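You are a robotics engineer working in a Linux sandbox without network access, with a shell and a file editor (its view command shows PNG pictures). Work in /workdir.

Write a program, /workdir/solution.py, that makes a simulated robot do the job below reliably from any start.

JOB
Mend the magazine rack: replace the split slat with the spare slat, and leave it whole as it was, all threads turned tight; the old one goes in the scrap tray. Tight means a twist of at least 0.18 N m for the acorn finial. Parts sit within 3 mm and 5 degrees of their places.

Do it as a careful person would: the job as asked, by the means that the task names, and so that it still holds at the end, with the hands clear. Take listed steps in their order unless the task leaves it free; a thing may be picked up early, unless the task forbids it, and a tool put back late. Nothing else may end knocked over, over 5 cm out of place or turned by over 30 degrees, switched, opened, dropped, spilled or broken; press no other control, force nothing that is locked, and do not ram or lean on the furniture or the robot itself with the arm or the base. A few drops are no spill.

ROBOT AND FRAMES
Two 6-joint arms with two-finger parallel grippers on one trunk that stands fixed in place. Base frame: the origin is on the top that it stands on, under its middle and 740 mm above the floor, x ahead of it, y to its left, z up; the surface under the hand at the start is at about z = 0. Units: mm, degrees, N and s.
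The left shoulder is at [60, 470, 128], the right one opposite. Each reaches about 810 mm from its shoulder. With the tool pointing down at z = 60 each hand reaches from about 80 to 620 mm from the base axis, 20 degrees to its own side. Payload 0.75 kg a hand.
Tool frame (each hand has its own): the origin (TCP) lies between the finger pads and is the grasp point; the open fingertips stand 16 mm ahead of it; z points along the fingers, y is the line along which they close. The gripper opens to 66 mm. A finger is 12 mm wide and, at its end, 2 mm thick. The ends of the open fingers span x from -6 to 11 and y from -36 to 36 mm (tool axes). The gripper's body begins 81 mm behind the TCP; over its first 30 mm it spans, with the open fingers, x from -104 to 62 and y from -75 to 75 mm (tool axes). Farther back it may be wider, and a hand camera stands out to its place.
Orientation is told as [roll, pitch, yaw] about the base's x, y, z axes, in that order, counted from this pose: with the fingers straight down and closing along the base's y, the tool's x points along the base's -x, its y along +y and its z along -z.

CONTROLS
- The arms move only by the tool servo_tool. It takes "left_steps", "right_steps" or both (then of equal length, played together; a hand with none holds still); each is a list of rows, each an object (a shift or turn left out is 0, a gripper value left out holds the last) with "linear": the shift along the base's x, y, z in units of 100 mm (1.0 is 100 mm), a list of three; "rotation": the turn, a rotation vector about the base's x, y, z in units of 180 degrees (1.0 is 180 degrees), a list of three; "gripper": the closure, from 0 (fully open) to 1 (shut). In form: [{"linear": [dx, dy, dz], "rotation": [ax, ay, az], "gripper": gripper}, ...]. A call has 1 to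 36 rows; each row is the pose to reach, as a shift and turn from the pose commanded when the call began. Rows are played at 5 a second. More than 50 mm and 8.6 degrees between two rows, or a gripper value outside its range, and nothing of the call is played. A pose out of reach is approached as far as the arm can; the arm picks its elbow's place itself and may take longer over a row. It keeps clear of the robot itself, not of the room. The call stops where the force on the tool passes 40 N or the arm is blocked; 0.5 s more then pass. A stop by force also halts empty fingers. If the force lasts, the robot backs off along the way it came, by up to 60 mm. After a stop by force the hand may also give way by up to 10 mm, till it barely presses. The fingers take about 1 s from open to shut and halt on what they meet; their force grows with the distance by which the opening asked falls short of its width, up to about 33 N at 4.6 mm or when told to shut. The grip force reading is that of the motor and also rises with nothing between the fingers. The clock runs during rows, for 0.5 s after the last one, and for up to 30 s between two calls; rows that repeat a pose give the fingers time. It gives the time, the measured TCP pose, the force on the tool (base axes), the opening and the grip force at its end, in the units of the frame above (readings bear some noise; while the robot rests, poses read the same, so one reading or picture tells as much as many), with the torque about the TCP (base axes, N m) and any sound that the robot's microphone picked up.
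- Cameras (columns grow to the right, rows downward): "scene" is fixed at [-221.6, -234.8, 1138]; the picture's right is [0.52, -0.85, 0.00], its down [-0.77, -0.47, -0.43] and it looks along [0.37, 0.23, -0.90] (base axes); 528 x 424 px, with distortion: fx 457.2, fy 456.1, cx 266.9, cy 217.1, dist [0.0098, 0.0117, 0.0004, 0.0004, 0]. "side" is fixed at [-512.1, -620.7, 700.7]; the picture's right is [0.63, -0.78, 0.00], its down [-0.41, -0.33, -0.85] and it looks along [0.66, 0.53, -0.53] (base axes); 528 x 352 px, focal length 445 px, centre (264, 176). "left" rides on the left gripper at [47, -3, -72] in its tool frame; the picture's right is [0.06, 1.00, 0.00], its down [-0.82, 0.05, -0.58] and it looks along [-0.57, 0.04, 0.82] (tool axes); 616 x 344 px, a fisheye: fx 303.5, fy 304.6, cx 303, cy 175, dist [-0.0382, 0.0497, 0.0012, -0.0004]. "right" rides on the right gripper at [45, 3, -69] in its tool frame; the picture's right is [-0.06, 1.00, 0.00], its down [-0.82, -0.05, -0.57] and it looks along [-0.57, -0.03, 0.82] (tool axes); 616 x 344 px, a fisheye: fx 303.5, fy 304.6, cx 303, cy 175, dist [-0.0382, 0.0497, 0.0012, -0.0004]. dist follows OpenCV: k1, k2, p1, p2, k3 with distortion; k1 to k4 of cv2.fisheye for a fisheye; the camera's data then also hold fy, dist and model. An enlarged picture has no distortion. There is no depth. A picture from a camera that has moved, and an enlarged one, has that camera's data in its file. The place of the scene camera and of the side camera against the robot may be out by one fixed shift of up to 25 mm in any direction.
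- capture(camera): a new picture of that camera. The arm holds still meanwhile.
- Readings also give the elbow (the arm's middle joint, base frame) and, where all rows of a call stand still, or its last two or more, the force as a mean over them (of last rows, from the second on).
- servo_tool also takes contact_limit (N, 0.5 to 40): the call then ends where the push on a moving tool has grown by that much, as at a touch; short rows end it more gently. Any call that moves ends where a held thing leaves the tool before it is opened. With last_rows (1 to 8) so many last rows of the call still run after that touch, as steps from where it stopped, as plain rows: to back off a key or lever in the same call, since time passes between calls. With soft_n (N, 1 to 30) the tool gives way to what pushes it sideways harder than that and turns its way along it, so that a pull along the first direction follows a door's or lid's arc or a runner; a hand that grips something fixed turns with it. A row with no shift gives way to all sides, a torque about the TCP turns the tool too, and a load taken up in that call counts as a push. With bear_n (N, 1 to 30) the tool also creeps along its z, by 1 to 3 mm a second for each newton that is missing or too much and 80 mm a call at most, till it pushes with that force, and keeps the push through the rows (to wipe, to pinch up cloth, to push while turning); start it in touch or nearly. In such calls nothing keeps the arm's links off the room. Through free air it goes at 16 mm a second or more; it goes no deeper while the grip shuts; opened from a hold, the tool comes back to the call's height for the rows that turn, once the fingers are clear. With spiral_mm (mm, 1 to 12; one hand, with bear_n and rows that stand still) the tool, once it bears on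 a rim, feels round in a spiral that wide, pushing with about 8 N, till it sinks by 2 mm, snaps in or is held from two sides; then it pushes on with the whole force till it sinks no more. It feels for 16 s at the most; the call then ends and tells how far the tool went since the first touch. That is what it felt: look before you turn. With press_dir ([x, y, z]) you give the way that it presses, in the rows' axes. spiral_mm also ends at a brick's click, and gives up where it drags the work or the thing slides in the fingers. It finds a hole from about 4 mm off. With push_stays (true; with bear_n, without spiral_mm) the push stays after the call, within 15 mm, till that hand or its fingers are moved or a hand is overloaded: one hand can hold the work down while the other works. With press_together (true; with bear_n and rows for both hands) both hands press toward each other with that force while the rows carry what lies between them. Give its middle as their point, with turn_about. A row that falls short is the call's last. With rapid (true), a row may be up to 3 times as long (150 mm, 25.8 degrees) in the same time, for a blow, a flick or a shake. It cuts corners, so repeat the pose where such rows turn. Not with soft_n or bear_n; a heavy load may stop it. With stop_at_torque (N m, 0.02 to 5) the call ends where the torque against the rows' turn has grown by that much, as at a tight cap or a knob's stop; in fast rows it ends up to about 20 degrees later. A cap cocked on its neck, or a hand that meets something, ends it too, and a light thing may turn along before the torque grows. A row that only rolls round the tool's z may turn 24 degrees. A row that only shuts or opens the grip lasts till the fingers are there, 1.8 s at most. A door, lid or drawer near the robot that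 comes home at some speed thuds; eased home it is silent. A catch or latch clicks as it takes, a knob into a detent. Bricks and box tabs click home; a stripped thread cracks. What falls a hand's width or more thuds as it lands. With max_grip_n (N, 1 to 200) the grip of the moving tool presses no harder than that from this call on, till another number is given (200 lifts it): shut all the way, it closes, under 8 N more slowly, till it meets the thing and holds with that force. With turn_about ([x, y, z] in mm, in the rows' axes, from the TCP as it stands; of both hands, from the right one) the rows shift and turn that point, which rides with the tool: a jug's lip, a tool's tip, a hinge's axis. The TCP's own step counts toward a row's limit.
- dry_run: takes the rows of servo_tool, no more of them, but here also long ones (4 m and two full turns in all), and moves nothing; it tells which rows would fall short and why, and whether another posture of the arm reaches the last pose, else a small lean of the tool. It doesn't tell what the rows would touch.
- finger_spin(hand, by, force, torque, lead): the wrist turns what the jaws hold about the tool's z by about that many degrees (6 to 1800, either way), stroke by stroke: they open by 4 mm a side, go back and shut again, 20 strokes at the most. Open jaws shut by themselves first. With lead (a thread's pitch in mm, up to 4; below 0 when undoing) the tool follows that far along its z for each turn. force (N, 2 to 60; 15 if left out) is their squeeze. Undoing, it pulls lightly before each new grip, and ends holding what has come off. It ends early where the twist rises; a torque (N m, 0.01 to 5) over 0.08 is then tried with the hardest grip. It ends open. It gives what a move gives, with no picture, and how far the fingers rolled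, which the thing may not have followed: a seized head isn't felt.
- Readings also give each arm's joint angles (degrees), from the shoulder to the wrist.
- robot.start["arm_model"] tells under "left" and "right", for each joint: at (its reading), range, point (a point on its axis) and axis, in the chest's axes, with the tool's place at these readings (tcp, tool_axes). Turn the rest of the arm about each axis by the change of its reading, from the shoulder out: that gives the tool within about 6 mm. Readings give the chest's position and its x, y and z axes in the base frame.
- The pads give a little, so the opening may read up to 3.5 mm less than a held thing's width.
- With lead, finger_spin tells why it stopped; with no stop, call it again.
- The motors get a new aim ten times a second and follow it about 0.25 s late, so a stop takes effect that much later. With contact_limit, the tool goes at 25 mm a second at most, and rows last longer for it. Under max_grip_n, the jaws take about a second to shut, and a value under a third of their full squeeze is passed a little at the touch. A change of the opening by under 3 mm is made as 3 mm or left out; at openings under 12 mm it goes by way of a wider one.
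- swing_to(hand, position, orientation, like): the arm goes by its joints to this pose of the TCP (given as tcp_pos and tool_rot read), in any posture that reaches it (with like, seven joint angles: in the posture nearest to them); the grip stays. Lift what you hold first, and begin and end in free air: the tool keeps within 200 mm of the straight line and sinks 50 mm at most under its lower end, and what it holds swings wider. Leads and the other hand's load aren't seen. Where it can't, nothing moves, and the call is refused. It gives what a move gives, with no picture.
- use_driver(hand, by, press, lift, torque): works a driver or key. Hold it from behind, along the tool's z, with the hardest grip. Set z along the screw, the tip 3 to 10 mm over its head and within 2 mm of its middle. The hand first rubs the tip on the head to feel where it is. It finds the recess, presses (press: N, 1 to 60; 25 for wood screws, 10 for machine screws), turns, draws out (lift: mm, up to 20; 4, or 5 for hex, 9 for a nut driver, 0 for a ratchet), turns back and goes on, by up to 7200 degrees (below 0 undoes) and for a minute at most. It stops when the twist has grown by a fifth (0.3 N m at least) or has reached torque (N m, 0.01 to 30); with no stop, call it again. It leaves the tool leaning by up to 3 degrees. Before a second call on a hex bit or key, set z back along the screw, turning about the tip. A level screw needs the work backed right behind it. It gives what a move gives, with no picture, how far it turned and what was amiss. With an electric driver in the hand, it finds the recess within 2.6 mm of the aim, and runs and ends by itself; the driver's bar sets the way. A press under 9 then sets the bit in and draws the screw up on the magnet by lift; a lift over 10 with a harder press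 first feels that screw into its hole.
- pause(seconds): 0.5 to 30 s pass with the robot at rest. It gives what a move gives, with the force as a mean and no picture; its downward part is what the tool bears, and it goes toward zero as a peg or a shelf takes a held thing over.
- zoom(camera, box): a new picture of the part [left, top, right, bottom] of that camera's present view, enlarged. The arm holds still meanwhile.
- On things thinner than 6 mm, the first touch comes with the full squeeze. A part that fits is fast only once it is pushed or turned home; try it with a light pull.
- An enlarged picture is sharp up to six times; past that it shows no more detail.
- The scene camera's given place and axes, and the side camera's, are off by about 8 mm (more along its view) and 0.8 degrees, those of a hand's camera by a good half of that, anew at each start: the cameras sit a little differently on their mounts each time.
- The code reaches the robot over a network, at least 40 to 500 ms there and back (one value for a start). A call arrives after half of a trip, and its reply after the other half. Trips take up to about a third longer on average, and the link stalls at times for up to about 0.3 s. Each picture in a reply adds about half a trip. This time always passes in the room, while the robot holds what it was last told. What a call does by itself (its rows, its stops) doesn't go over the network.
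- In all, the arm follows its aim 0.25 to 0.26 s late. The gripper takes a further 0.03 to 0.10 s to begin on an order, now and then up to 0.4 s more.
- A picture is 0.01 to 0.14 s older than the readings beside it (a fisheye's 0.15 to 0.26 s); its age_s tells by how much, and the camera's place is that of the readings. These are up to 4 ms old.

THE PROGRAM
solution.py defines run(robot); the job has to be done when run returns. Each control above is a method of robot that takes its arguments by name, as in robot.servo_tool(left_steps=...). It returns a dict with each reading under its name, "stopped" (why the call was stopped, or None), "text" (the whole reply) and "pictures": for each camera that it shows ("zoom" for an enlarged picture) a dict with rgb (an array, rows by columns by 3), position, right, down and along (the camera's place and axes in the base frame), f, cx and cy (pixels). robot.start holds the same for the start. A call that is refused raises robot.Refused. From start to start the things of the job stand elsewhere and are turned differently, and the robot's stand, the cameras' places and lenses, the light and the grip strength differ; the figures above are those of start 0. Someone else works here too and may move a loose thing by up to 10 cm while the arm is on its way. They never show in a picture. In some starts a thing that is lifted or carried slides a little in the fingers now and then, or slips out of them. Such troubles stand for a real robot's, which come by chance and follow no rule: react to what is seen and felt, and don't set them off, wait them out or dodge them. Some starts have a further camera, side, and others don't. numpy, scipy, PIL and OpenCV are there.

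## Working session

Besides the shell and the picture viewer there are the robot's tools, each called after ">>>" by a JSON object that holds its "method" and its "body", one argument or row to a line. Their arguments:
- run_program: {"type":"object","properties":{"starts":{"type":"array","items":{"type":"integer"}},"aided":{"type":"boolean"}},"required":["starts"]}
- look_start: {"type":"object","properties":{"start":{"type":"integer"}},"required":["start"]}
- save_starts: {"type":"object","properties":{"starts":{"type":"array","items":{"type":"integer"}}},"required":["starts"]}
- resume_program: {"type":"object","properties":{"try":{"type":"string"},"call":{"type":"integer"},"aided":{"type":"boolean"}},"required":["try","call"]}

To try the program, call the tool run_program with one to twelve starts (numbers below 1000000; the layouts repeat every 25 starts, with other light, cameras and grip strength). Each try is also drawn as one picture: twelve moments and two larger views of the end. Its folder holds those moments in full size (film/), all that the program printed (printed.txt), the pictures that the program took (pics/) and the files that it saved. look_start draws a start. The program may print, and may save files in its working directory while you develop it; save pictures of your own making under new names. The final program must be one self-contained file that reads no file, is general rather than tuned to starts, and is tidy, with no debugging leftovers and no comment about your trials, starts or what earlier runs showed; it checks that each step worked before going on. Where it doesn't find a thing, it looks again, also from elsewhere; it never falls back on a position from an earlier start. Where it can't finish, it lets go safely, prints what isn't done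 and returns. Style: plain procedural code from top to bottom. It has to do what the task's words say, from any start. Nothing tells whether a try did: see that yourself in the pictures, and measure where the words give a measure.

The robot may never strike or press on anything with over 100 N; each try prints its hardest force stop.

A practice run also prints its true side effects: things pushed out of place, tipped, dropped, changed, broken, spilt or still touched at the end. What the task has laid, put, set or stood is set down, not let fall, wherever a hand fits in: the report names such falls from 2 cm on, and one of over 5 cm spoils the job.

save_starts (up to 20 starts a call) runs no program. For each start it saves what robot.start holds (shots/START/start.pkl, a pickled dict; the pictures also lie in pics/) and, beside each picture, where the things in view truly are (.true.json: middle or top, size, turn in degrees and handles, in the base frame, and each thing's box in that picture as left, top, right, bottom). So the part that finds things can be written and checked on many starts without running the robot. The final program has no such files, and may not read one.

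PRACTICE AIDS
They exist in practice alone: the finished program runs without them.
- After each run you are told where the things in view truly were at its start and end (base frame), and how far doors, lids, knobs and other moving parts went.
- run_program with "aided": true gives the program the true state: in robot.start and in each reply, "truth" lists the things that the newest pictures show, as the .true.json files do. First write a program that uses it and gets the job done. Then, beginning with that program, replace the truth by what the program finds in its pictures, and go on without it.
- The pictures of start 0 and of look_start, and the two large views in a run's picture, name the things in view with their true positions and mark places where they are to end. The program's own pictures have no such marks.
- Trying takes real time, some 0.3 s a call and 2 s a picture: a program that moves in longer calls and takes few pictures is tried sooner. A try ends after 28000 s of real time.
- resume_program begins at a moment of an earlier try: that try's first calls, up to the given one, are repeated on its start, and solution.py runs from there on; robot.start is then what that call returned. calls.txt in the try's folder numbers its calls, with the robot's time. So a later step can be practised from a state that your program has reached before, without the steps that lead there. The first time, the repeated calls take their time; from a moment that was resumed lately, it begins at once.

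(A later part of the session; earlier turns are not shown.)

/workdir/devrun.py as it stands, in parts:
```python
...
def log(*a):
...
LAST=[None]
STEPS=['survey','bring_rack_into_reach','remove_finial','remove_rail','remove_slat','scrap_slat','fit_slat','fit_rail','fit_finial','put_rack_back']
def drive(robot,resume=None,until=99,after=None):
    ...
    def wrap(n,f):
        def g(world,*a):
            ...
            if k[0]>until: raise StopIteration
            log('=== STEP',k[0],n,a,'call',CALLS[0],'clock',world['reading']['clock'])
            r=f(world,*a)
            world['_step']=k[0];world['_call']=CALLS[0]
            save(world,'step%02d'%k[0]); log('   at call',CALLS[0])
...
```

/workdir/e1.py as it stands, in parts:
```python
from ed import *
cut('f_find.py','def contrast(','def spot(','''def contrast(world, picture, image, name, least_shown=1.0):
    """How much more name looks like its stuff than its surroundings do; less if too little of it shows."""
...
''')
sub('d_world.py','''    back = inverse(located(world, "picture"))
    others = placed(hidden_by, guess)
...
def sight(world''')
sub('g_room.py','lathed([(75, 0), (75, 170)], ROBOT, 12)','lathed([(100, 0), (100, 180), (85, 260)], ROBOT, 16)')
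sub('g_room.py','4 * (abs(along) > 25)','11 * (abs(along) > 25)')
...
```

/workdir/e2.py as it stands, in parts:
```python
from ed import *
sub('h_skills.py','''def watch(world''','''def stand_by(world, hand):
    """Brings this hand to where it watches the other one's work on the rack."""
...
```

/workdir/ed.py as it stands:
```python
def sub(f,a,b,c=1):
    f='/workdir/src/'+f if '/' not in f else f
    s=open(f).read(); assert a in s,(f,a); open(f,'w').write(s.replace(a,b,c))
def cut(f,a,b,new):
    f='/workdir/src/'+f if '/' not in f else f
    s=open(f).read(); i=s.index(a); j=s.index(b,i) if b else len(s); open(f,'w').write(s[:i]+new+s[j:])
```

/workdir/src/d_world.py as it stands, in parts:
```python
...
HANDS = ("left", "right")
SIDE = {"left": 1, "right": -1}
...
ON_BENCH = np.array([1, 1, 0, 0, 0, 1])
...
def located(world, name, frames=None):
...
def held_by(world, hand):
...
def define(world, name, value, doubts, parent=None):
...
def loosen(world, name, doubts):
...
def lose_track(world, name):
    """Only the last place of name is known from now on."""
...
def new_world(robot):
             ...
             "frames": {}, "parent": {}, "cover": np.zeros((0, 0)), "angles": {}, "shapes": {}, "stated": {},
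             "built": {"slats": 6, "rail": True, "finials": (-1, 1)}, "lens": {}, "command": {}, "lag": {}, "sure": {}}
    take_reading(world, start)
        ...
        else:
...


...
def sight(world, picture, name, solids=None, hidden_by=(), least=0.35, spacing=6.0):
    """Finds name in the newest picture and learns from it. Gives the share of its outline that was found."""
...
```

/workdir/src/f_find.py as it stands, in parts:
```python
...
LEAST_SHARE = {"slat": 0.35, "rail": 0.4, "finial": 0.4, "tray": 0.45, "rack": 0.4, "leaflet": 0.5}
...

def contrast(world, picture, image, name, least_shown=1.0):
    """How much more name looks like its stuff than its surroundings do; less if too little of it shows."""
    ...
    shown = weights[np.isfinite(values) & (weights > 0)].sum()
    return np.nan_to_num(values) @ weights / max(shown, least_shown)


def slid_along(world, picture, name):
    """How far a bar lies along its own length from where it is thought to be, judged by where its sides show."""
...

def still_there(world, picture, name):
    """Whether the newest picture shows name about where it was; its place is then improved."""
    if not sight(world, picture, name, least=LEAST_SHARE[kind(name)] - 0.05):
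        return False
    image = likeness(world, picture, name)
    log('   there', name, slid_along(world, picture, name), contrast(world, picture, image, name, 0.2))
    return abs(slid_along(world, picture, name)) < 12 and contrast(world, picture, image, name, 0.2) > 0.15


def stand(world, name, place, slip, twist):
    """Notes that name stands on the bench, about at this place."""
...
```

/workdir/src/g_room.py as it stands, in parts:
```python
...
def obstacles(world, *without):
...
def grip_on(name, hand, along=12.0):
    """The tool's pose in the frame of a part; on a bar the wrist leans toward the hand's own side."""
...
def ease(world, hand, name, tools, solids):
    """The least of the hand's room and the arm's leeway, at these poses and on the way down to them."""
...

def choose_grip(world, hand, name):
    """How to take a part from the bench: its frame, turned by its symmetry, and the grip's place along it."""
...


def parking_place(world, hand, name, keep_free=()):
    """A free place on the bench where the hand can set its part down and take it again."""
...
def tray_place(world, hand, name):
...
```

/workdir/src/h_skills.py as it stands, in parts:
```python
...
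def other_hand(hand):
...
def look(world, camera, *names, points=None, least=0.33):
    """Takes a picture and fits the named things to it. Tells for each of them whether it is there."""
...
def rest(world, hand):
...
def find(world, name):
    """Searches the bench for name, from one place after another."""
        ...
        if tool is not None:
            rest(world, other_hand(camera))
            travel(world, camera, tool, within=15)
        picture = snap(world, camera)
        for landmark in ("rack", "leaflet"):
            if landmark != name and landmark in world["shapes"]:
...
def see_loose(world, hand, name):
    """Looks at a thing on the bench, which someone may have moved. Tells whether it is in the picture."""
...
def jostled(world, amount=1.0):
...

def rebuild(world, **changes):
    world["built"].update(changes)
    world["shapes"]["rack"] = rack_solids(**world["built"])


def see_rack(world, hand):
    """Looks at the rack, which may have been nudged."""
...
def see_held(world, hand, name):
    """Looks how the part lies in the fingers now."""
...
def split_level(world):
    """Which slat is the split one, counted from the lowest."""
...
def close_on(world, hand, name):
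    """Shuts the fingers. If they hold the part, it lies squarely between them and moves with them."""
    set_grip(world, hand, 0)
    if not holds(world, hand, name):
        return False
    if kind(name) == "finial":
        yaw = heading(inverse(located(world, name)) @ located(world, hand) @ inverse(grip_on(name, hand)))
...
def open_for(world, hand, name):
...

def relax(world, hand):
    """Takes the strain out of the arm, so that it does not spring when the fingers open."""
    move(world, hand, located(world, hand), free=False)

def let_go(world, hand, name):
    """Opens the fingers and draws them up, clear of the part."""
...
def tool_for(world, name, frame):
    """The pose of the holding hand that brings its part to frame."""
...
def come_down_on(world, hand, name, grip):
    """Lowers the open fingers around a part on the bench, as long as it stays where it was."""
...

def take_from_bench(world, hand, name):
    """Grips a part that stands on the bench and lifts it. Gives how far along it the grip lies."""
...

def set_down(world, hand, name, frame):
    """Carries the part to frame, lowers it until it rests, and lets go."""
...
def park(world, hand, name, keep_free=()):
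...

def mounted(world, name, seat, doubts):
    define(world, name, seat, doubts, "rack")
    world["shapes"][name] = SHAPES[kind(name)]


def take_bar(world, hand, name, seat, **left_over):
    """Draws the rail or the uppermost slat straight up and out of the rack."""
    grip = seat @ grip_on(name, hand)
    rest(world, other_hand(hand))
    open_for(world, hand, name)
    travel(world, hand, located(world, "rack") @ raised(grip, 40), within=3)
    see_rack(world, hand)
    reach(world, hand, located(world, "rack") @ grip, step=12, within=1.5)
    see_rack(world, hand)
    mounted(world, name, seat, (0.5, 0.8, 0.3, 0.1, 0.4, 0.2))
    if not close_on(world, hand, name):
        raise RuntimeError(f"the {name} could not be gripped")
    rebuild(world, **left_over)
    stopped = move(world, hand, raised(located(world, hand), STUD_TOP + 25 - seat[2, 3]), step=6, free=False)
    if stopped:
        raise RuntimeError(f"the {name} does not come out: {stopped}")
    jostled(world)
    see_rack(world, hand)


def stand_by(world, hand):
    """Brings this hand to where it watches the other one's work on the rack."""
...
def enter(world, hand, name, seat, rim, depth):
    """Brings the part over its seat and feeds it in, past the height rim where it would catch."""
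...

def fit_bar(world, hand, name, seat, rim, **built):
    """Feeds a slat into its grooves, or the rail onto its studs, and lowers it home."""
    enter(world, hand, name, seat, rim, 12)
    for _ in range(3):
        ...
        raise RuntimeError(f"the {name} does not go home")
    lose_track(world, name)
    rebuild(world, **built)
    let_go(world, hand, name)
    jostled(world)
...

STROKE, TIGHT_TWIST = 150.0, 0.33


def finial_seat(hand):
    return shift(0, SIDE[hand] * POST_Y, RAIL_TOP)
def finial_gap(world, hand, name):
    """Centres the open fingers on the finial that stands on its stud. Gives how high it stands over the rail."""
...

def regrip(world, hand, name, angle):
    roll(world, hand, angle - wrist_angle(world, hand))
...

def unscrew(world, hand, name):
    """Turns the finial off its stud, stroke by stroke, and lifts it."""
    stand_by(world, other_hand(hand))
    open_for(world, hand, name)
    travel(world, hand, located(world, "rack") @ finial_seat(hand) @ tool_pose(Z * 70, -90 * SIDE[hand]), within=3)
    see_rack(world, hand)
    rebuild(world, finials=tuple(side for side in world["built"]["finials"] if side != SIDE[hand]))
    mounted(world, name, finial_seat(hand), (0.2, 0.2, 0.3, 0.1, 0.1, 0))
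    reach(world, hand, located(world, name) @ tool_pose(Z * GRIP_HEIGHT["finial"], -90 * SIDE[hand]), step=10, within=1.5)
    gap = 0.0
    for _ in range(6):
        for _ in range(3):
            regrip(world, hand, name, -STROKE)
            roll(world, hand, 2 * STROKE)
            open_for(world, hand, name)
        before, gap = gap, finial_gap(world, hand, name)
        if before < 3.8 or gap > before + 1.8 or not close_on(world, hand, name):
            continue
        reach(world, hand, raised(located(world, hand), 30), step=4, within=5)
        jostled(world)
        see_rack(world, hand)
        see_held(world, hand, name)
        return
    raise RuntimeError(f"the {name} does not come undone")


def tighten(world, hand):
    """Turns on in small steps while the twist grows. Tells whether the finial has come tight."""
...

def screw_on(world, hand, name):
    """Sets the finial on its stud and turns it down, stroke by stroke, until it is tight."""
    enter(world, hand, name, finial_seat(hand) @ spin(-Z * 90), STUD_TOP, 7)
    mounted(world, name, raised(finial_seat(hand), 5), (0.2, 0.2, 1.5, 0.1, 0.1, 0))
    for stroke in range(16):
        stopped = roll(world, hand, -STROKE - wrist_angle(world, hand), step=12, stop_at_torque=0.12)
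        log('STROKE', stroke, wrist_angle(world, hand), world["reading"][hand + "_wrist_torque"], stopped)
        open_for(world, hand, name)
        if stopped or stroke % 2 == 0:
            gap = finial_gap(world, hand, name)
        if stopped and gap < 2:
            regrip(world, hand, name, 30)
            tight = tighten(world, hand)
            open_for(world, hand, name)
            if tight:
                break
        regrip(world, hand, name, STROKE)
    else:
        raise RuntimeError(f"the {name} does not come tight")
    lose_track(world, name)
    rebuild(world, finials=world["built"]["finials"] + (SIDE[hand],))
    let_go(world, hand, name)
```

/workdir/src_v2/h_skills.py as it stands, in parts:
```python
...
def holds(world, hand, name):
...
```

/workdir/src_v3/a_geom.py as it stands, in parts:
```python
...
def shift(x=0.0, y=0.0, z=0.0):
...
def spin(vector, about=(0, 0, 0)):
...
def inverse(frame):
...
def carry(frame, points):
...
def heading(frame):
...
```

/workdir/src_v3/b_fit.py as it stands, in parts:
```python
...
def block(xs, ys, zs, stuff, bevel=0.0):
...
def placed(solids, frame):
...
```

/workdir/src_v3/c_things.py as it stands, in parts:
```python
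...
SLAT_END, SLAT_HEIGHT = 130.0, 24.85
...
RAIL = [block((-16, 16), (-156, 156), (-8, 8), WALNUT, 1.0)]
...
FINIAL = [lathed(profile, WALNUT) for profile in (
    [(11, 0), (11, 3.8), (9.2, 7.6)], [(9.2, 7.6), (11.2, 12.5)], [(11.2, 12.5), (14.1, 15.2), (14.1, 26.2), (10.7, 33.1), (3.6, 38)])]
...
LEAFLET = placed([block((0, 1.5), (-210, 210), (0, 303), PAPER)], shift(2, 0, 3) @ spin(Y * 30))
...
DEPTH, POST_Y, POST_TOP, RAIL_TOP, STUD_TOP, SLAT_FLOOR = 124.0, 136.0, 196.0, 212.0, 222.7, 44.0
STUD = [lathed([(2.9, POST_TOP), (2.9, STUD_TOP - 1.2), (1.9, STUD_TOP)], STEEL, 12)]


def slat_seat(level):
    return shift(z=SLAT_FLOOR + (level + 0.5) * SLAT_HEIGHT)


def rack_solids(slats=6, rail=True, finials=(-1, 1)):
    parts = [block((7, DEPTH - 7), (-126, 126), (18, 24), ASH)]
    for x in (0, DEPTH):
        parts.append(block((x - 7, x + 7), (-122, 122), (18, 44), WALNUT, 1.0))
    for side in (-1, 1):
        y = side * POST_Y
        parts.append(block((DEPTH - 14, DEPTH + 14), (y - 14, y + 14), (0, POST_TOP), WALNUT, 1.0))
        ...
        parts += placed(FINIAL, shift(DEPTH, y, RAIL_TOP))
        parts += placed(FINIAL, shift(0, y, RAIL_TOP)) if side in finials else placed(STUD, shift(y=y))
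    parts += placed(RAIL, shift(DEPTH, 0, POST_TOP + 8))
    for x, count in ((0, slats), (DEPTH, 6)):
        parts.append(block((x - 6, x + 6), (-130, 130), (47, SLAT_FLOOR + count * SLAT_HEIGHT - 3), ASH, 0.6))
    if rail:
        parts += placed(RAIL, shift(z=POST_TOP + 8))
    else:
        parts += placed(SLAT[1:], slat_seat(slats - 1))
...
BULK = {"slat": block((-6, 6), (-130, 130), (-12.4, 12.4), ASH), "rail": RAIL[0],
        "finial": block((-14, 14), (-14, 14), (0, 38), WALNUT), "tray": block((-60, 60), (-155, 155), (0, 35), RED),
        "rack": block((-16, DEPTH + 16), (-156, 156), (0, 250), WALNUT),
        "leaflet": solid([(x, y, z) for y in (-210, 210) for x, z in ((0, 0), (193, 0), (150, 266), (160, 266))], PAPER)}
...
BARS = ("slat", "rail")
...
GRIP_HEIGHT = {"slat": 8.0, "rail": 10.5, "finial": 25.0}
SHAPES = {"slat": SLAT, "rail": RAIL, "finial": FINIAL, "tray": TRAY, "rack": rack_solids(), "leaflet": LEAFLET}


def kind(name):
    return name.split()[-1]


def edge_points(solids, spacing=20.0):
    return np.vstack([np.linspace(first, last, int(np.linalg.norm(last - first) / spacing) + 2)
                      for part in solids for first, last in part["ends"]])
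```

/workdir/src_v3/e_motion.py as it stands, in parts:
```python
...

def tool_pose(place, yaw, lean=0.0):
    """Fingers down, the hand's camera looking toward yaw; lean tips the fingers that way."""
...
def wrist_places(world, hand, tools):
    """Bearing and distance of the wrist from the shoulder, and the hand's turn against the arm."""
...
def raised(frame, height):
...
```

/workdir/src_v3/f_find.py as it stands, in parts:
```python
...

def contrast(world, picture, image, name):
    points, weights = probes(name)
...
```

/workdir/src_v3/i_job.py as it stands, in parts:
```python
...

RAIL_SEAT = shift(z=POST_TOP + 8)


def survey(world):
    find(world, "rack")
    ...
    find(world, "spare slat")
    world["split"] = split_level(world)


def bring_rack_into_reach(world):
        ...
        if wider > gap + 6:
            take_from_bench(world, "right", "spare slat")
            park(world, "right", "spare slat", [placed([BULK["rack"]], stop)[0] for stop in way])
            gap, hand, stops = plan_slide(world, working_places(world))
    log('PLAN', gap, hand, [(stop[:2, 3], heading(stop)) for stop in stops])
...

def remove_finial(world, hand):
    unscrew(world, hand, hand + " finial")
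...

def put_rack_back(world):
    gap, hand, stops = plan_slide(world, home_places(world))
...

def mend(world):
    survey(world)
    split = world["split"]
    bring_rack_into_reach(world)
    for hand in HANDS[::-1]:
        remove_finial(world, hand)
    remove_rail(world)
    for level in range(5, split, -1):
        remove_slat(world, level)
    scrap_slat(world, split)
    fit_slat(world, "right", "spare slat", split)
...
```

View /workdir/v/a.png

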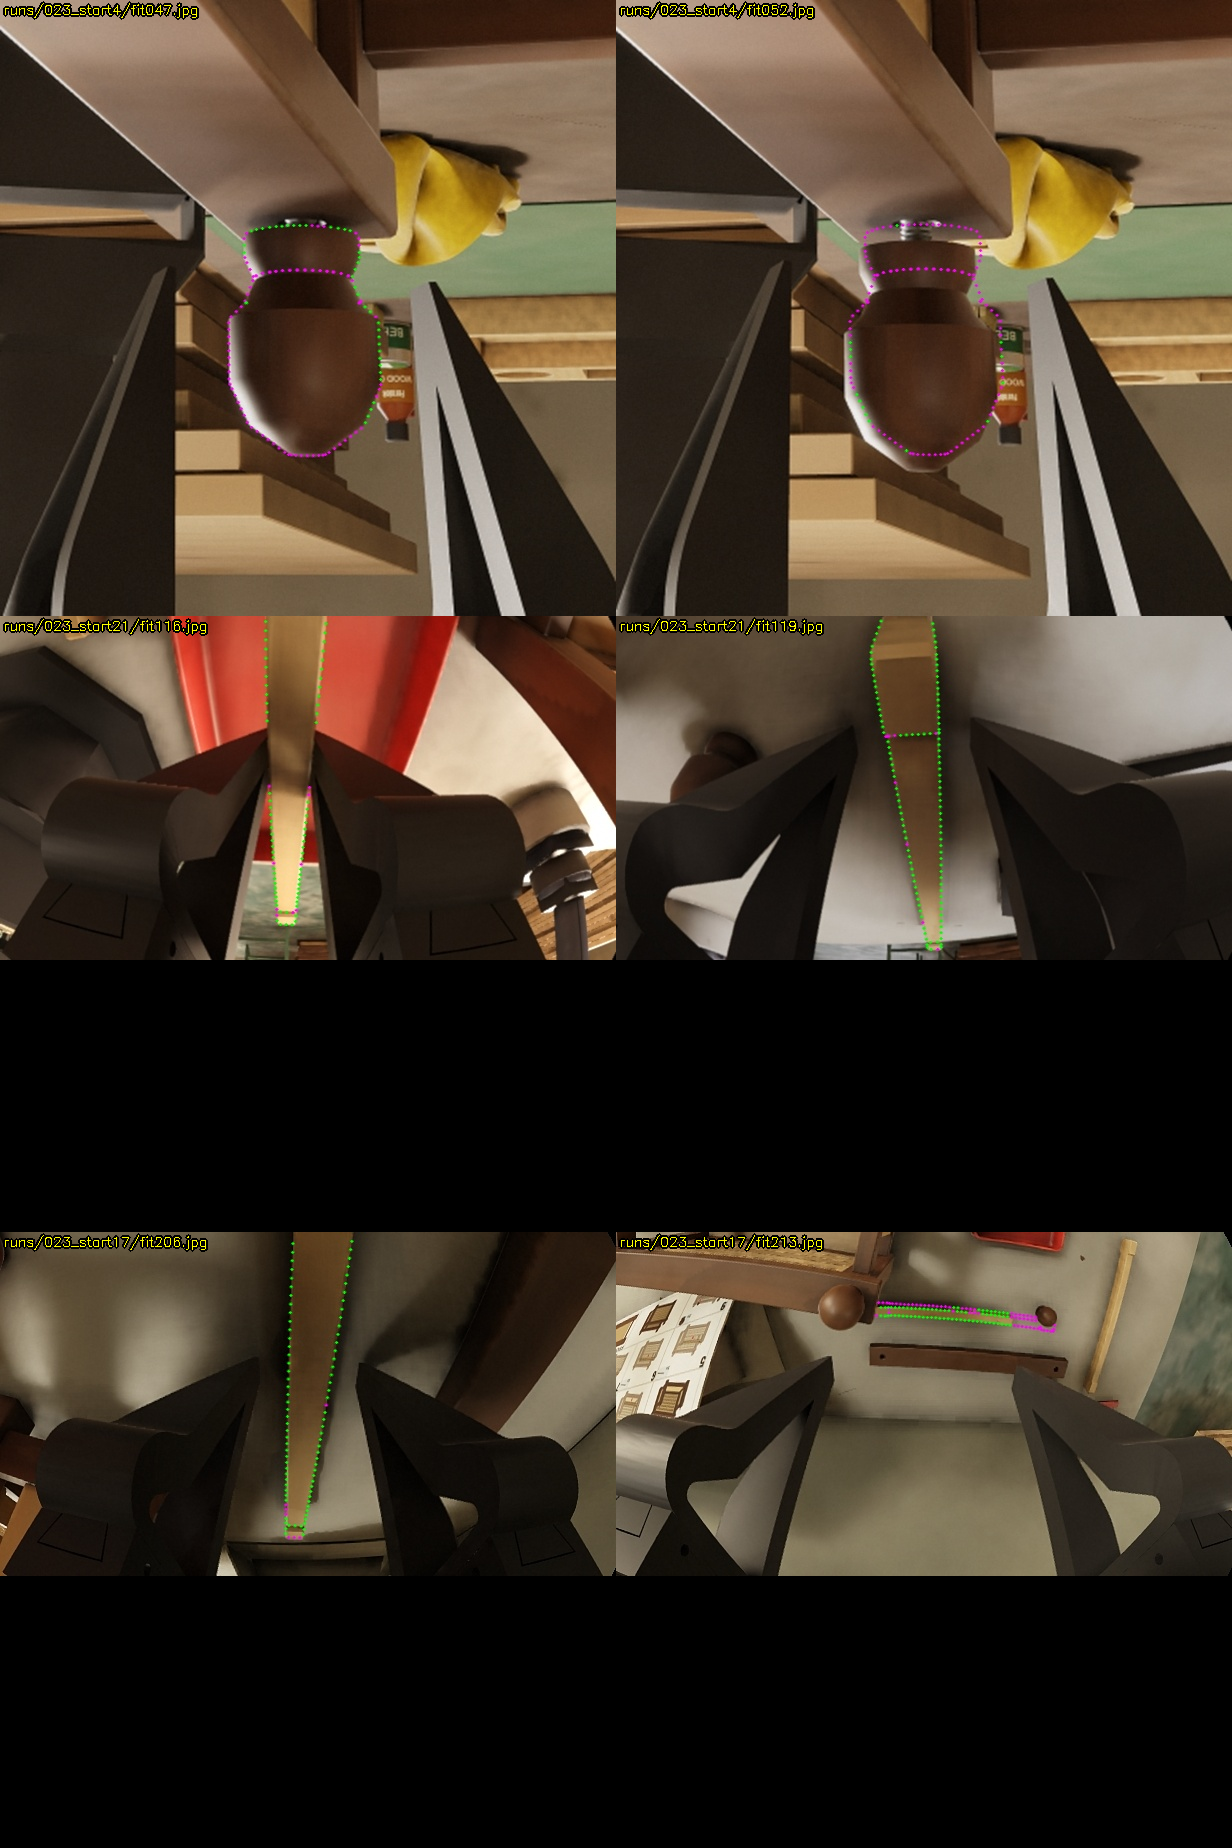

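```bash
cd /workdir
cat t24.py; cat t25.py; python3 mont.py v/a.png 3 0.8 runs/023_start21/film/*.png 2>/dev/null; ls runs/023_start21/film; grep -h "finial share" runs/018_start*/log.txt runs/023_start{17,21}/log.txt | awk '{print $3,$5,$6,$9}' | tr '\n' ';'
```

```text
import pickle,sys,time,copy
import devrun; from devrun import G; from t18 import trues
globals().update({k:v for k,v in G.items() if not k.startswith('__')})
last=[]
G['TRACE']=lambda w,p,n,f,st,su,g:last.append((f['share'],f['count'])); G['log']=lambda *a:None
for s in map(int,sys.argv[1:]):
    T=trues(s);out=[]
    for name,ks in (('tray',(0,1,3,4,6)),('spare slat',(5,6,7,8,9,0,1)),('leaflet',(5,7,8,9))):
        o=name[:5]
        for k in ks:
            w,r,p=pickle.load(open(f'runs/020_start{s}/view{k}.pkl','rb'));w['reading']=r
            D=located(w,'rack')@inverse(T['rack'])
            if name!='leaflet': stand(w,'leaflet',D@T['leaflet'],3,1); w['shapes']['leaflet']=LEAFLET
            last.clear()
            if spot(w,p,name):
                e=offset(D@T[name],located(w,name)); o+=' [%d: %.2f c%.2f %.0f %.0f %.0f]'%(k,last[-1][0],contrast(w,p,likeness(w,p,name),name),e[0],e[1],wrapped(heading(located(w,name))-heading(T[name]),180))
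        print(s,o,flush=True)
import pickle,sys,time,copy
import devrun; from devrun import G; from t18 import trues; from dev import draw
globals().update({k:v for k,v in G.items() if not k.startswith('__')})
last=[]
G['TRACE']=lambda w,p,n,f,st,su,g:last.append(f); G['log']=lambda *a:None
ims=[]
for a in sys.argv[1:]:
    s,k=a.split(':')
    w,r,p=pickle.load(open(f'runs/020_start{s}/view{k}.pkl','rb'));w['reading']=r
    L=likeness(w,p,'spare slat')
    last.clear(); spot(w,p,"spare slat")
    ims.append(np.hstack([draw(p,last[-1:]),np.repeat((np.nan_to_num(L,nan=0.35)*255).astype(np.uint8)[...,None],3,2)]))
cv2.imwrite('v/m.png',np.vstack(ims))
00_0s.png
01_17s.png
02_64s.png
03_92s.png
04_116s.png
05_163s.png
06_209s.png
07_291s.png
08_369s.png
09_461s.png
10_638s.png
11_688s.png
right f303 right 0.39;right f303 right 0.39;right f303 right 0.34;right f303 right 0.37;right f303 right 0.40;right f303 right 0.38;right f303 right 0.65;right f303 right 0.82;left f303 left 0.53;left f303 left 0.52;left f303 left 0.46;left f303 left 0.49;left f303 left 0.44;left f303 left 0.50;left f303 left 0.69;left f303 left 0.81;left f303 left 0.84;left f303 left 0.79;left f303 left 0.73;left f303 left 0.53;right f303 left 0.42;right f2256 left 0.29;left f303 left 0.53;right f303 left 0.35;right f2252 left 0.28;left f303 left 0.53;right f303 left 0.38;right f2252 left 0.29;left f303 left 0.55;right f303 left 0.30;right f2252 left 0.21;right f303 right 0.86;right f303 right 0.81;right f303 right 0.62;left f303 right 0.24;left f2223 right 0.29;right f303 right 0.45;left f303 right 0.24;left f2202 right 0.39;right f303 right 0.43;left f303 right 0.32;left f2206 right 0.39;right f303 right 0.36;left f303 right 0.22;left f2206 right 0.34;right f303 right 0.43;right f303 right 0.41;right f303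 right 0.26;right f303 right 0.33;right f303 right 0.31;right f303 right 0.26;right f303 right 0.33;right f303 right 0.67;right f303 right 0.76;left f303 left 0.56;left f303 left 0.51;left f303 left 0.51;left f303 left 0.45;left f303 left 0.48;left f303 left 0.46;left f303 left 0.84;left f303 left 0.89;left f303 left 0.77;left f303 left 0.74;left f303 left 0.44;right f303 left 0.00;right f2164 left 0.29;left f303 left 0.45;right f303 left 0.27;right f2192 left 0.30;left f303 left 0.49;right f303 left 0.39;right f2192 left 0.28;right f303 right 0.86;right f303 right 0.76;right f303 right 0.59;left f303 right 0.37;left f2245 right 0.29;right f303 right 0.34;left f303 right 0.41;left f2282 right 0.45;right f303 right 0.26;left f303 right 0.34;left f2282 right 0.44;right f303 right 0.35;left f303 right 0.50;left f2252 right 0.29;right f303 right 0.31;left f303 right 0.37;left f2252 right 0.43;right f303 right 0.37;left f303 right 0.39;left f2252 right 0.46;right f303 right 0.36;left f303 right 0.48;left f2264 right 0.44;right f303 right 0.42;left f303 right 0.40;left f2264 right 0.38;right f303 right 0.33;left f303 right 0.51;left f2264 right 0.50;right f303 right 0.34;left f303 right 0.46;left f2264 right 0.47;right f303 right 0.34;left f303 right 0.34;left f2234 right 0.42;right f303 right 0.34;left f303 right 0.21;left f2234 right 0.25;left f303 right 0.19;left f2213 right 0.26;left f303 right 0.19;left f2245 right 0.10;left f303 right 0.21;left f2216 right 0.29;left f303 right 0.26;left f2192 right 0.29;right f303 right 0.44;right f303 right 0.82;right f303 right 0.76;right f303 left 0.16;right f2234 left 0.31;right f303 left 0.10;right f2206 left 0.31;right f303 left 0.15;right f2223 left 0.33;left f303 left 0.52;left f303 left 0.85;left f303 left 0.84;left f303 right 0.24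;left f2278 right 0.38;left f303 right 0.22;left f2241 right 0.37;left f303 right 0.25;left f2234 right 0.38;right f303 right 0.32;right f303 right 0.72;right f303 right 0.60;right f303 left 0.29;right f2171 left 0.46;right f303 left 0.25;right f2157 left 0.39;right f303 left 0.28;right f2147 left 0.42;left f303 left 0.59;left f303 left 0.86;left f303 left 0.78;
```

```bash
cd /workdir && cat > e3.py <<'E'
from ed import *
# ---- parts and seats
sub('c_things.py','''def slat_seat(level):
    return shift(z=SLAT_FLOOR + (level + 0.5) * SLAT_HEIGHT)


def rack_solids(slats=6, rail=True, finials=(-1, 1)):
    parts =''','''def kind(name):
    return name.split()[-1]


def slat_seat(level):
    return shift(z=SLAT_FLOOR + (level + 0.5) * SLAT_HEIGHT)


# Where each part that comes off belongs, from the first to come off to the last.
SEATS = {"right finial": shift(0, -POST_Y, RAIL_TOP), "left finial": shift(0, POST_Y, RAIL_TOP), "top rail": shift(z=POST_TOP + 8),
         **{f"number {level + 1} slat": slat_seat(level) for level in range(5, -1, -1)}}


def rack_solids(fitted):
    """The frame of the rack with those of its parts that are fitted."""
    slats = sum(kind(name) == "slat" for name in fitted)
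    parts =''')
sub('c_things.py','''    for side in (-1, 1):
        y = side * POST_Y''','''    for side, finial in ((-1, "right finial"), (1, "left finial")):
        y = side * POST_Y''')
sub('c_things.py','placed(FINIAL, shift(0, y, RAIL_TOP)) if side in finials','placed(FINIAL, SEATS[finial]) if finial in fitted')
sub('c_things.py','''    if rail:
        parts += placed(RAIL, shift(z=POST_TOP + 8))
    else:''','''    if "top rail" in fitted:
        parts += placed(RAIL, SEATS["top rail"])
    elif slats:''')
sub('c_things.py','''block((x - 6, x + 6), (-130, 130), (47, SLAT_FLOOR + count * SLAT_HEIGHT - 3), ASH, 0.6))''','''block((x - 6, x + 6), (-130, 130), (47, SLAT_FLOOR + count * SLAT_HEIGHT - 3), ASH, 0.6))''')
sub('c_things.py','''    for x, count in ((0, slats), (DEPTH, 6)):
        parts.append(block((x - 6, x + 6), (-130, 130), (47, SLAT_FLOOR + count * SLAT_HEIGHT - 3), ASH, 0.6))
''','''    parts += [block((x - 6, x + 6), (-130, 130), (47, SLAT_FLOOR + count * SLAT_HEIGHT - 3), ASH, 0.6)
              for x, count in ((0, slats), (DEPTH, 6)) if count]
''')
sub('c_things.py','''"rack": rack_solids(), "leaflet": LEAFLET}


def kind(name):
    return name.split()[-1]
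''','''"leaflet": LEAFLET}
''')
sub('c_things.py','STUD = [','LOOSE_GAP, PITCH = 6.0, 1.0\nSTUD = [')
sub('d_world.py','''"built": {"slats": 6, "rail": True, "finials": (-1, 1)},''','''"seats": dict(SEATS), "fitted": set(SEATS),''')
sub('f_find.py','rack_solids(**world["built"])','rack_solids(world["fitted"])')
cut('f_find.py','def still_there','def stand(','''def still_there(world, picture, name):
    """Whether the newest picture shows name about where it was; its place is then improved."""
    share = sight(world, picture, name, least=LEAST_SHARE[kind(name)] - 0.05)
    log('   there', name, slid_along(world, picture, name))
    return share > 0 and abs(slid_along(world, picture, name)) < 12


''')
sub('f_find.py','def contrast(world, picture, image, name, least_shown=1.0):','def contrast(world, picture, image, name):')
sub('f_find.py','max(shown, least_shown)','max(shown, 0.75)')
sub('h_skills.py','''def rebuild(world, **changes):
    world["built"].update(changes)
    world["shapes"]["rack"] = rack_solids(**world["built"])
''','''def note_fitted(world, name, fitted):
    """A fitted part counts as a piece of the rack."""
    if fitted:
        lose_track(world, name)
    world["fitted"] = world["fitted"] | {name} if fitted else world["fitted"] - {name}
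    world["shapes"]["rack"] = rack_solids(world["fitted"])
''')
cut('h_skills.py','def mounted','def stand_by','''def mounted(world, name, seat, doubts):
    define(world, name, seat, doubts, "rack")
    world["shapes"][name] = SHAPES[kind(name)]
    note_fitted(world, name, False)


def take_bar(world, hand, name):
    """Draws the rail or the uppermost slat straight up and out of the rack. Tells whether it was there."""
    grip = raised(world["frames"][name], 2.5) @ grip_on(name, hand)
    rest(world, other_hand(hand))
    open_for(world, hand, name)
    travel(world, hand, located(world, "rack") @ raised(grip, 40), within=3)
    see_rack(world, hand)
    reach(world, hand, located(world, "rack") @ grip, step=12, within=1.5)
    see_rack(world, hand)
    if not close_on(world, hand, name):
        return False
    stopped = move(world, hand, raised(located(world, hand), STUD_TOP + 35 - grip[2, 3]), step=6, free=False)
    if stopped:
        raise RuntimeError(f"the {name} does not come out: {stopped}")
    jostled(world)
    see_rack(world, hand)
    return True


''')
sub('h_skills.py','''def fit_bar(world, hand, name, seat, rim, **built):
    """Feeds a slat into its grooves, or the rail onto its studs, and lowers it home."""
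    enter(world, hand, name, seat, rim, 12)''','''def fit_bar(world, hand, name):
    """Feeds a slat into its grooves, or the rail onto its studs, and lowers it home."""
    seat = world["seats"][name]
    enter(world, hand, name, seat, POST_TOP if kind(name) == "slat" else STUD_TOP, 12)''')
sub('h_skills.py','''    lose_track(world, name)
    rebuild(world, **built)
    let_go''','''    relax(world, hand)
    note_fitted(world, name, True)
    let_go''')
cut('h_skills.py','def finial_seat','def regrip','''def finial_gap(world, hand, name, expected):
    """Centres the open fingers on the finial that stands on its stud. Gives how high it stands over the rail."""
    roll(world, hand, -wrist_angle(world, hand))
    mounted(world, name, raised(world["seats"][name], np.clip(expected, 0, LOOSE_GAP)), (0.3, 0.3, 1.6, 1, 1, 0))
    jostled(world)
    see_rack(world, hand)
    for points in (None, carry(located(world, name), [(-35, 0, -25), (35, 0, 55)])):
        look(world, other_hand(hand), "rack", name, points=points, least=0.2)
    gap = world["frames"][name][2, 3] - RAIL_TOP
    place = carry(located(world, "rack") @ world["seats"][name], Z * (gap + GRIP_HEIGHT["finial"]))
    reach(world, hand, tool_pose(place, heading(located(world, hand) @ FINGERS_DOWN_4)), step=10, within=1.5)
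    log('GAP', expected, gap)
    return gap


''')
cut('h_skills.py','def unscrew','def tighten','''def unscrew(world, hand, name):
    """Turns the finial off its stud, stroke by stroke, and lifts it. Tells whether it was there."""
    stand_by(world, other_hand(hand))
    open_for(world, hand, name)
    travel(world, hand, located(world, name) @ tool_pose(Z * 70, -90 * SIDE[hand]), within=3)
    see_rack(world, hand)
    reach(world, hand, located(world, name) @ tool_pose(Z * GRIP_HEIGHT["finial"], -90 * SIDE[hand]), step=10, within=1.5)
    gap = world["frames"][name][2, 3] - RAIL_TOP
    for _ in range(7):
        for _ in range(3):
            if not regrip(world, hand, name, -STROKE):
                return False
            roll(world, hand, 2 * STROKE)
            open_for(world, hand, name)
        before, gap = gap, finial_gap(world, hand, name, gap + 3 * STROKE_RISE)
        if before > LOOSE_GAP - 2 and gap < before + 2 * STROKE_RISE and close_on(world, hand, name):
            reach(world, hand, raised(located(world, hand), 30), step=4, within=5)
            jostled(world)
            see_rack(world, hand)
            see_held(world, hand, name)
            return True
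    raise RuntimeError(f"the {name} does not come undone")


''')
sub('h_skills.py','''    set_grip(world, hand, 0)
    if not holds(world, hand, name):
        raise RuntimeError(f"the {name} could not be gripped")
''','''    set_grip(world, hand, 0)
    return holds(world, hand, name)
''')
sub('h_skills.py','STROKE, TIGHT_TWIST = 150.0, 0.33','STROKE, TIGHT_TWIST = 150.0, 0.33\nSTROKE_RISE = PITCH * STROKE / 180')
cut('h_skills.py','def screw_on',None,'''def screw_on(world, hand, name):
    """Sets the finial on its stud and turns it down, stroke by stroke, until it is tight."""
    enter(world, hand, name, world["seats"][name] @ spin(-Z * 90), STUD_TOP, 7)
    relax(world, hand)
    gap = LOOSE_GAP
    mounted(world, name, raised(world["seats"][name], gap), np.ones(6))
    for stroke in range(16):
        begun = wrist_angle(world, hand)
        stopped = roll(world, hand, -STROKE - begun, step=12, stop_at_torque=0.12)
        gap -= PITCH * (begun - wrist_angle(world, hand)) / 360
        log('STROKE', stroke, wrist_angle(world, hand), world["reading"][hand + "_wrist_torque"], stopped)
        open_for(world, hand, name)
        if stopped or stroke % 3 == 0:
            gap = finial_gap(world, hand, name, gap)
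        if stopped and gap < 1.5:
            tight = regrip(world, hand, name, 30) and tighten(world, hand)
            open_for(world, hand, name)
            if tight:
                note_fitted(world, name, True)
                let_go(world, hand, name)
                return
        if not regrip(world, hand, name, STROKE):
            lose_track(world, name)
            raise LookupError(f"the {name} is not on its stud")
    raise RuntimeError(f"the {name} does not come tight")
''')
cut('i_job.py','RAIL_SEAT','def survey','')
sub('i_job.py','''    world["split"] = split_level(world)
''','''    names = list(world["seats"])
    split = names[-1 - split_level(world)]
    world["seats"].update({"split slat": SEATS[split], "spare slat": SEATS[split]})
    world["fitted"] = world["fitted"] - {split} | {"split slat"}
    world["above"] = names[:names.index(split)]
''')
sub('i_job.py','''            take_from_bench(world, "right", "spare slat")
            park(world, "right", "spare slat", [placed([BULK["rack"]], stop)[0] for stop in way])
''','''            handle(world, "spare slat", park, [placed([BULK["rack"]], stop)[0] for stop in way])
''')
cut('i_job.py','def remove_finial','def put_rack_back','')
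sub('i_job.py','def survey','''def take(world, name):
    """Takes a part from wherever it is. Gives the hand that holds it."""
    hand = "right" if name == "right finial" else "left"
    if name in world["fitted"]:
        mounted(world, name, world["seats"][name], (0.3, 0.6, 0.3, 0.1, 0.3, 0.2))
    if world["parent"][name] == "rack":
        if (unscrew if kind(name) == "finial" else take_bar)(world, hand, name):
            return hand
        let_go(world, hand, name)
        lose_track(world, name)
    return take_from_bench(world, name, [hand] if kind(name) == "finial" else HANDS)


def look_after_slip(world, name):
    """Draws the empty hand back, and sees whether the part has fallen into its place in the rack."""
    hand = min(HANDS, key=lambda hand: np.linalg.norm((located(world, hand) - located(world, name))[:3, 3]))
    let_go(world, hand, name)
    if np.linalg.norm((located(world, "rack") @ world["seats"][name] - located(world, name))[:2, 3]) < 25:
        stand_by(world, other_hand(hand))
        see_rack(world, other_hand(hand))
        mounted(world, name, raised(world["seats"][name], 3), (2, 2, 6, 2, 2, 1))
        if not any([look(world, camera, name, least=0.25)[0] for camera in HANDS]):
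            lose_track(world, name)


def handle(world, name, place, *details):
    """Takes a part and places it. If it slips out on the way, finds it and starts afresh."""
    for _ in range(5):
        try:
            return place(world, take(world, name), name, *details)
        except LookupError as slip:
            print(f"{slip}: taking it again")
            look_after_slip(world, name)
    raise RuntimeError(f"the {name} keeps slipping out of the fingers")


def scrap(world, hand, name):
    travel(world, hand, tool_for(world, name, raised(tray_place(world, hand, name), 200)), within=8)
    loosen(world, "tray", ON_BENCH * (3, 3, 0, 0, 0, 1))
    if not see_loose(world, hand, "tray"):
        find(world, "tray")
    set_down(world, hand, name, tray_place(world, hand, name))


def refit(world, hand, name):
    if kind(name) == "finial":
        return screw_on(world, hand, name)
    if abs(inverse(world["frames"][name])[1, 3]) > 35:
        park(world, hand, name)
        hand = take(world, name)
    return fit_bar(world, hand, name)


def survey''')
cut('i_job.py','def mend',None,'''def mend(world):
    survey(world)
    bring_rack_into_reach(world)
    for name in world["above"]:
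        handle(world, name, park)
    handle(world, "split slat", scrap)
    for name in ["spare slat"] + world["above"][::-1]:
        handle(world, name, refit)
    put_rack_back(world)
''')
cut('h_skills.py','def take_from_bench','def set_down','''def take_from_bench(world, name, hands):
    """Grips a part that stands on the bench and lifts it. Gives the one of the hands that holds it."""
    for _ in range(5):
        if name not in world["shapes"]:
            find(world, name)
        hand, frame, along = choose_grip(world, name, hands)
        if np.linalg.norm((located(world, other_hand(hand)) - located(world, name))[:2, 3]) < 330:
            rest(world, other_hand(hand))
        stand(world, name, frame, 6, 3)
        open_for(world, hand, name)
        if come_down_on(world, hand, name, grip_on(name, hand, along)) and close_on(world, hand, name):
            reach(world, hand, raised(located(world, hand), 40), step=8, within=6)
            see_held(world, hand, name)
            return hand
        let_go(world, hand, name)
    raise RuntimeError(f"the {name} could not be picked up")


''')
sub('h_skills.py','''            rest(world, other_hand(camera))
            travel(world, camera, tool, within=15)''','''            rest(world, other_hand(camera))
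            if not held_by(world, camera):
                set_grip(world, camera, FULL_OPENING)
            travel(world, camera, tool, within=15)''')
cut('g_room.py','def choose_grip','def parking_place','''def choose_grip(world, name, hands):
    """How to take a part from the bench: the hand, the part's frame turned by its symmetry, and the place along it."""
    yaws = range(0, 360, 30) if kind(name) == "finial" else (0, 180)
    alongs = (12,) if kind(name) == "finial" else (12, 0, -12, 22, -22, 45, -45, 70, -70, 95, -95)
    choices = []
    for hand in hands:
        options = [(located(world, name) @ spin(Z * yaw), along, yaw) for along in alongs for yaw in yaws]
        tools = np.array([frame @ grip_on(name, hand, along) for frame, along, _ in options])
        eases, twists = ease(world, hand, name, tools, obstacles(world, name)), wrist_places(world, hand, tools)[2]
        for (frame, along, yaw), room_left, twist in zip(options, eases, twists):
            cost = 0.02 * abs(along - 12) + 11 * (abs(along) > 25) + 2 * (yaw and kind(name) in BARS) + 0.002 * abs(twist)
            if room_left > 0:
                choices.append((min(room_left, 18) - cost + 0.01 * SIDE[hand] * frame[1, 3], hand, frame, along))
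    if not choices:
        raise RuntimeError(f"there is no room to take the {name}")
    return max(choices, key=lambda choice: choice[0])[1:]


''')
s=open('devrun.py').read()
s=s.replace("STEPS=['survey','bring_rack_into_reach','remove_finial','remove_rail','remove_slat','scrap_slat','fit_slat','fit_rail','fit_finial','put_rack_back']","STEPS=['survey','bring_rack_into_reach','handle','put_rack_back'];DEPTH=[0]")
s=s.replace("""            k[0]+=1
""","""            if DEPTH[0]: return f(world,*a)
            k[0]+=1
""").replace("""            r=f(world,*a)
""","""            DEPTH[0]=1; r=f(world,*a); DEPTH[0]=0
""").replace("log('=== STEP',k[0],n,a,","log('=== STEP',k[0],n,a[:1],")
open('devrun.py','w').write(s)
E
python3 e3.py; python3 -c "import devrun"; python3 -m pyflakes <(cat src/*.py) 2>&1 | grep -v "'log'" | head
```

```text
python3.13: No module named pyflakes
```

```bash
cd /workdir && cat > lint.py <<'E'
import ast,sys,glob,builtins,symtable
srcs=open(sys.argv[1]).read() if len(sys.argv)>1 else ''.join(open(f).read() for f in sorted(glob.glob('src/*.py')))
top=symtable.symtable(srcs,'x','exec')
defined={s.get_name() for s in top.get_symbols() if s.is_assigned() or s.is_imported() or s.is_namespace()}
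used=set()
def walk(t):
    for s in t.get_symbols():
        if s.is_referenced() and (s.is_global() or t is top): used.add(s.get_name())
        if t is not top and t.get_type()=='function' and s.is_local() and not s.is_referenced() and s.get_name() not in('_',) and not s.get_name().startswith('.'):
            if not any(s.get_name() in [x.get_name() for x in c.get_symbols() if x.is_free()] for c in t.get_children()): print('unused local',t.get_name(),s.get_name())
    for c in t.get_children(): walk(c)
walk(top)
print('undefined',used-defined-set(dir(builtins))); print('unused',defined-used)
print('long lines',[i+1 for i,l in enumerate(srcs.split('\n')) if len(l)>130])
E
cat > e4.py <<'E'
from ed import *
sub('e_motion.py','raise LookupError(','raise Slipped(')
sub('e_motion.py','def tool_pose','''class Slipped(Exception):
    """A part has left the fingers before they were opened."""


def tool_pose''')
sub('h_skills.py','raise LookupError(','raise Slipped(')
sub('i_job.py','except LookupError','except Slipped')
E
python3 e4.py; python3 lint.py
```

```text
unused local block ys
unused local block zs
unused local lathed angles
unused local fit stage
unused local fit own
unused local freedom_about between
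unused local finger_solids opening
unused local edge_points spacing
unused local in_the_way name
unused local in_the_way back
unused local play first
unused local travel height
unused local against_bench world
unused local against_bench points
unused local likely_places world
unused local likely_places picture
unused local likely_places image
unused local likely_places score
unused local obstacles without
unused local choose_grip yaws
unused local parking_place grid
unused local working_leeway world
unused local working_leeway racks
unused local home_places world
unused local look least
unused local look picture
unused local blemishes zs
unused local enter y
unused local enter attempt
undefined {'MOVED', 'TRACE', 'log'}
unused {'side', 'new_world', 'least_squares', 'freedom_about', 'mend'}
long lines [355, 379, 806]
```

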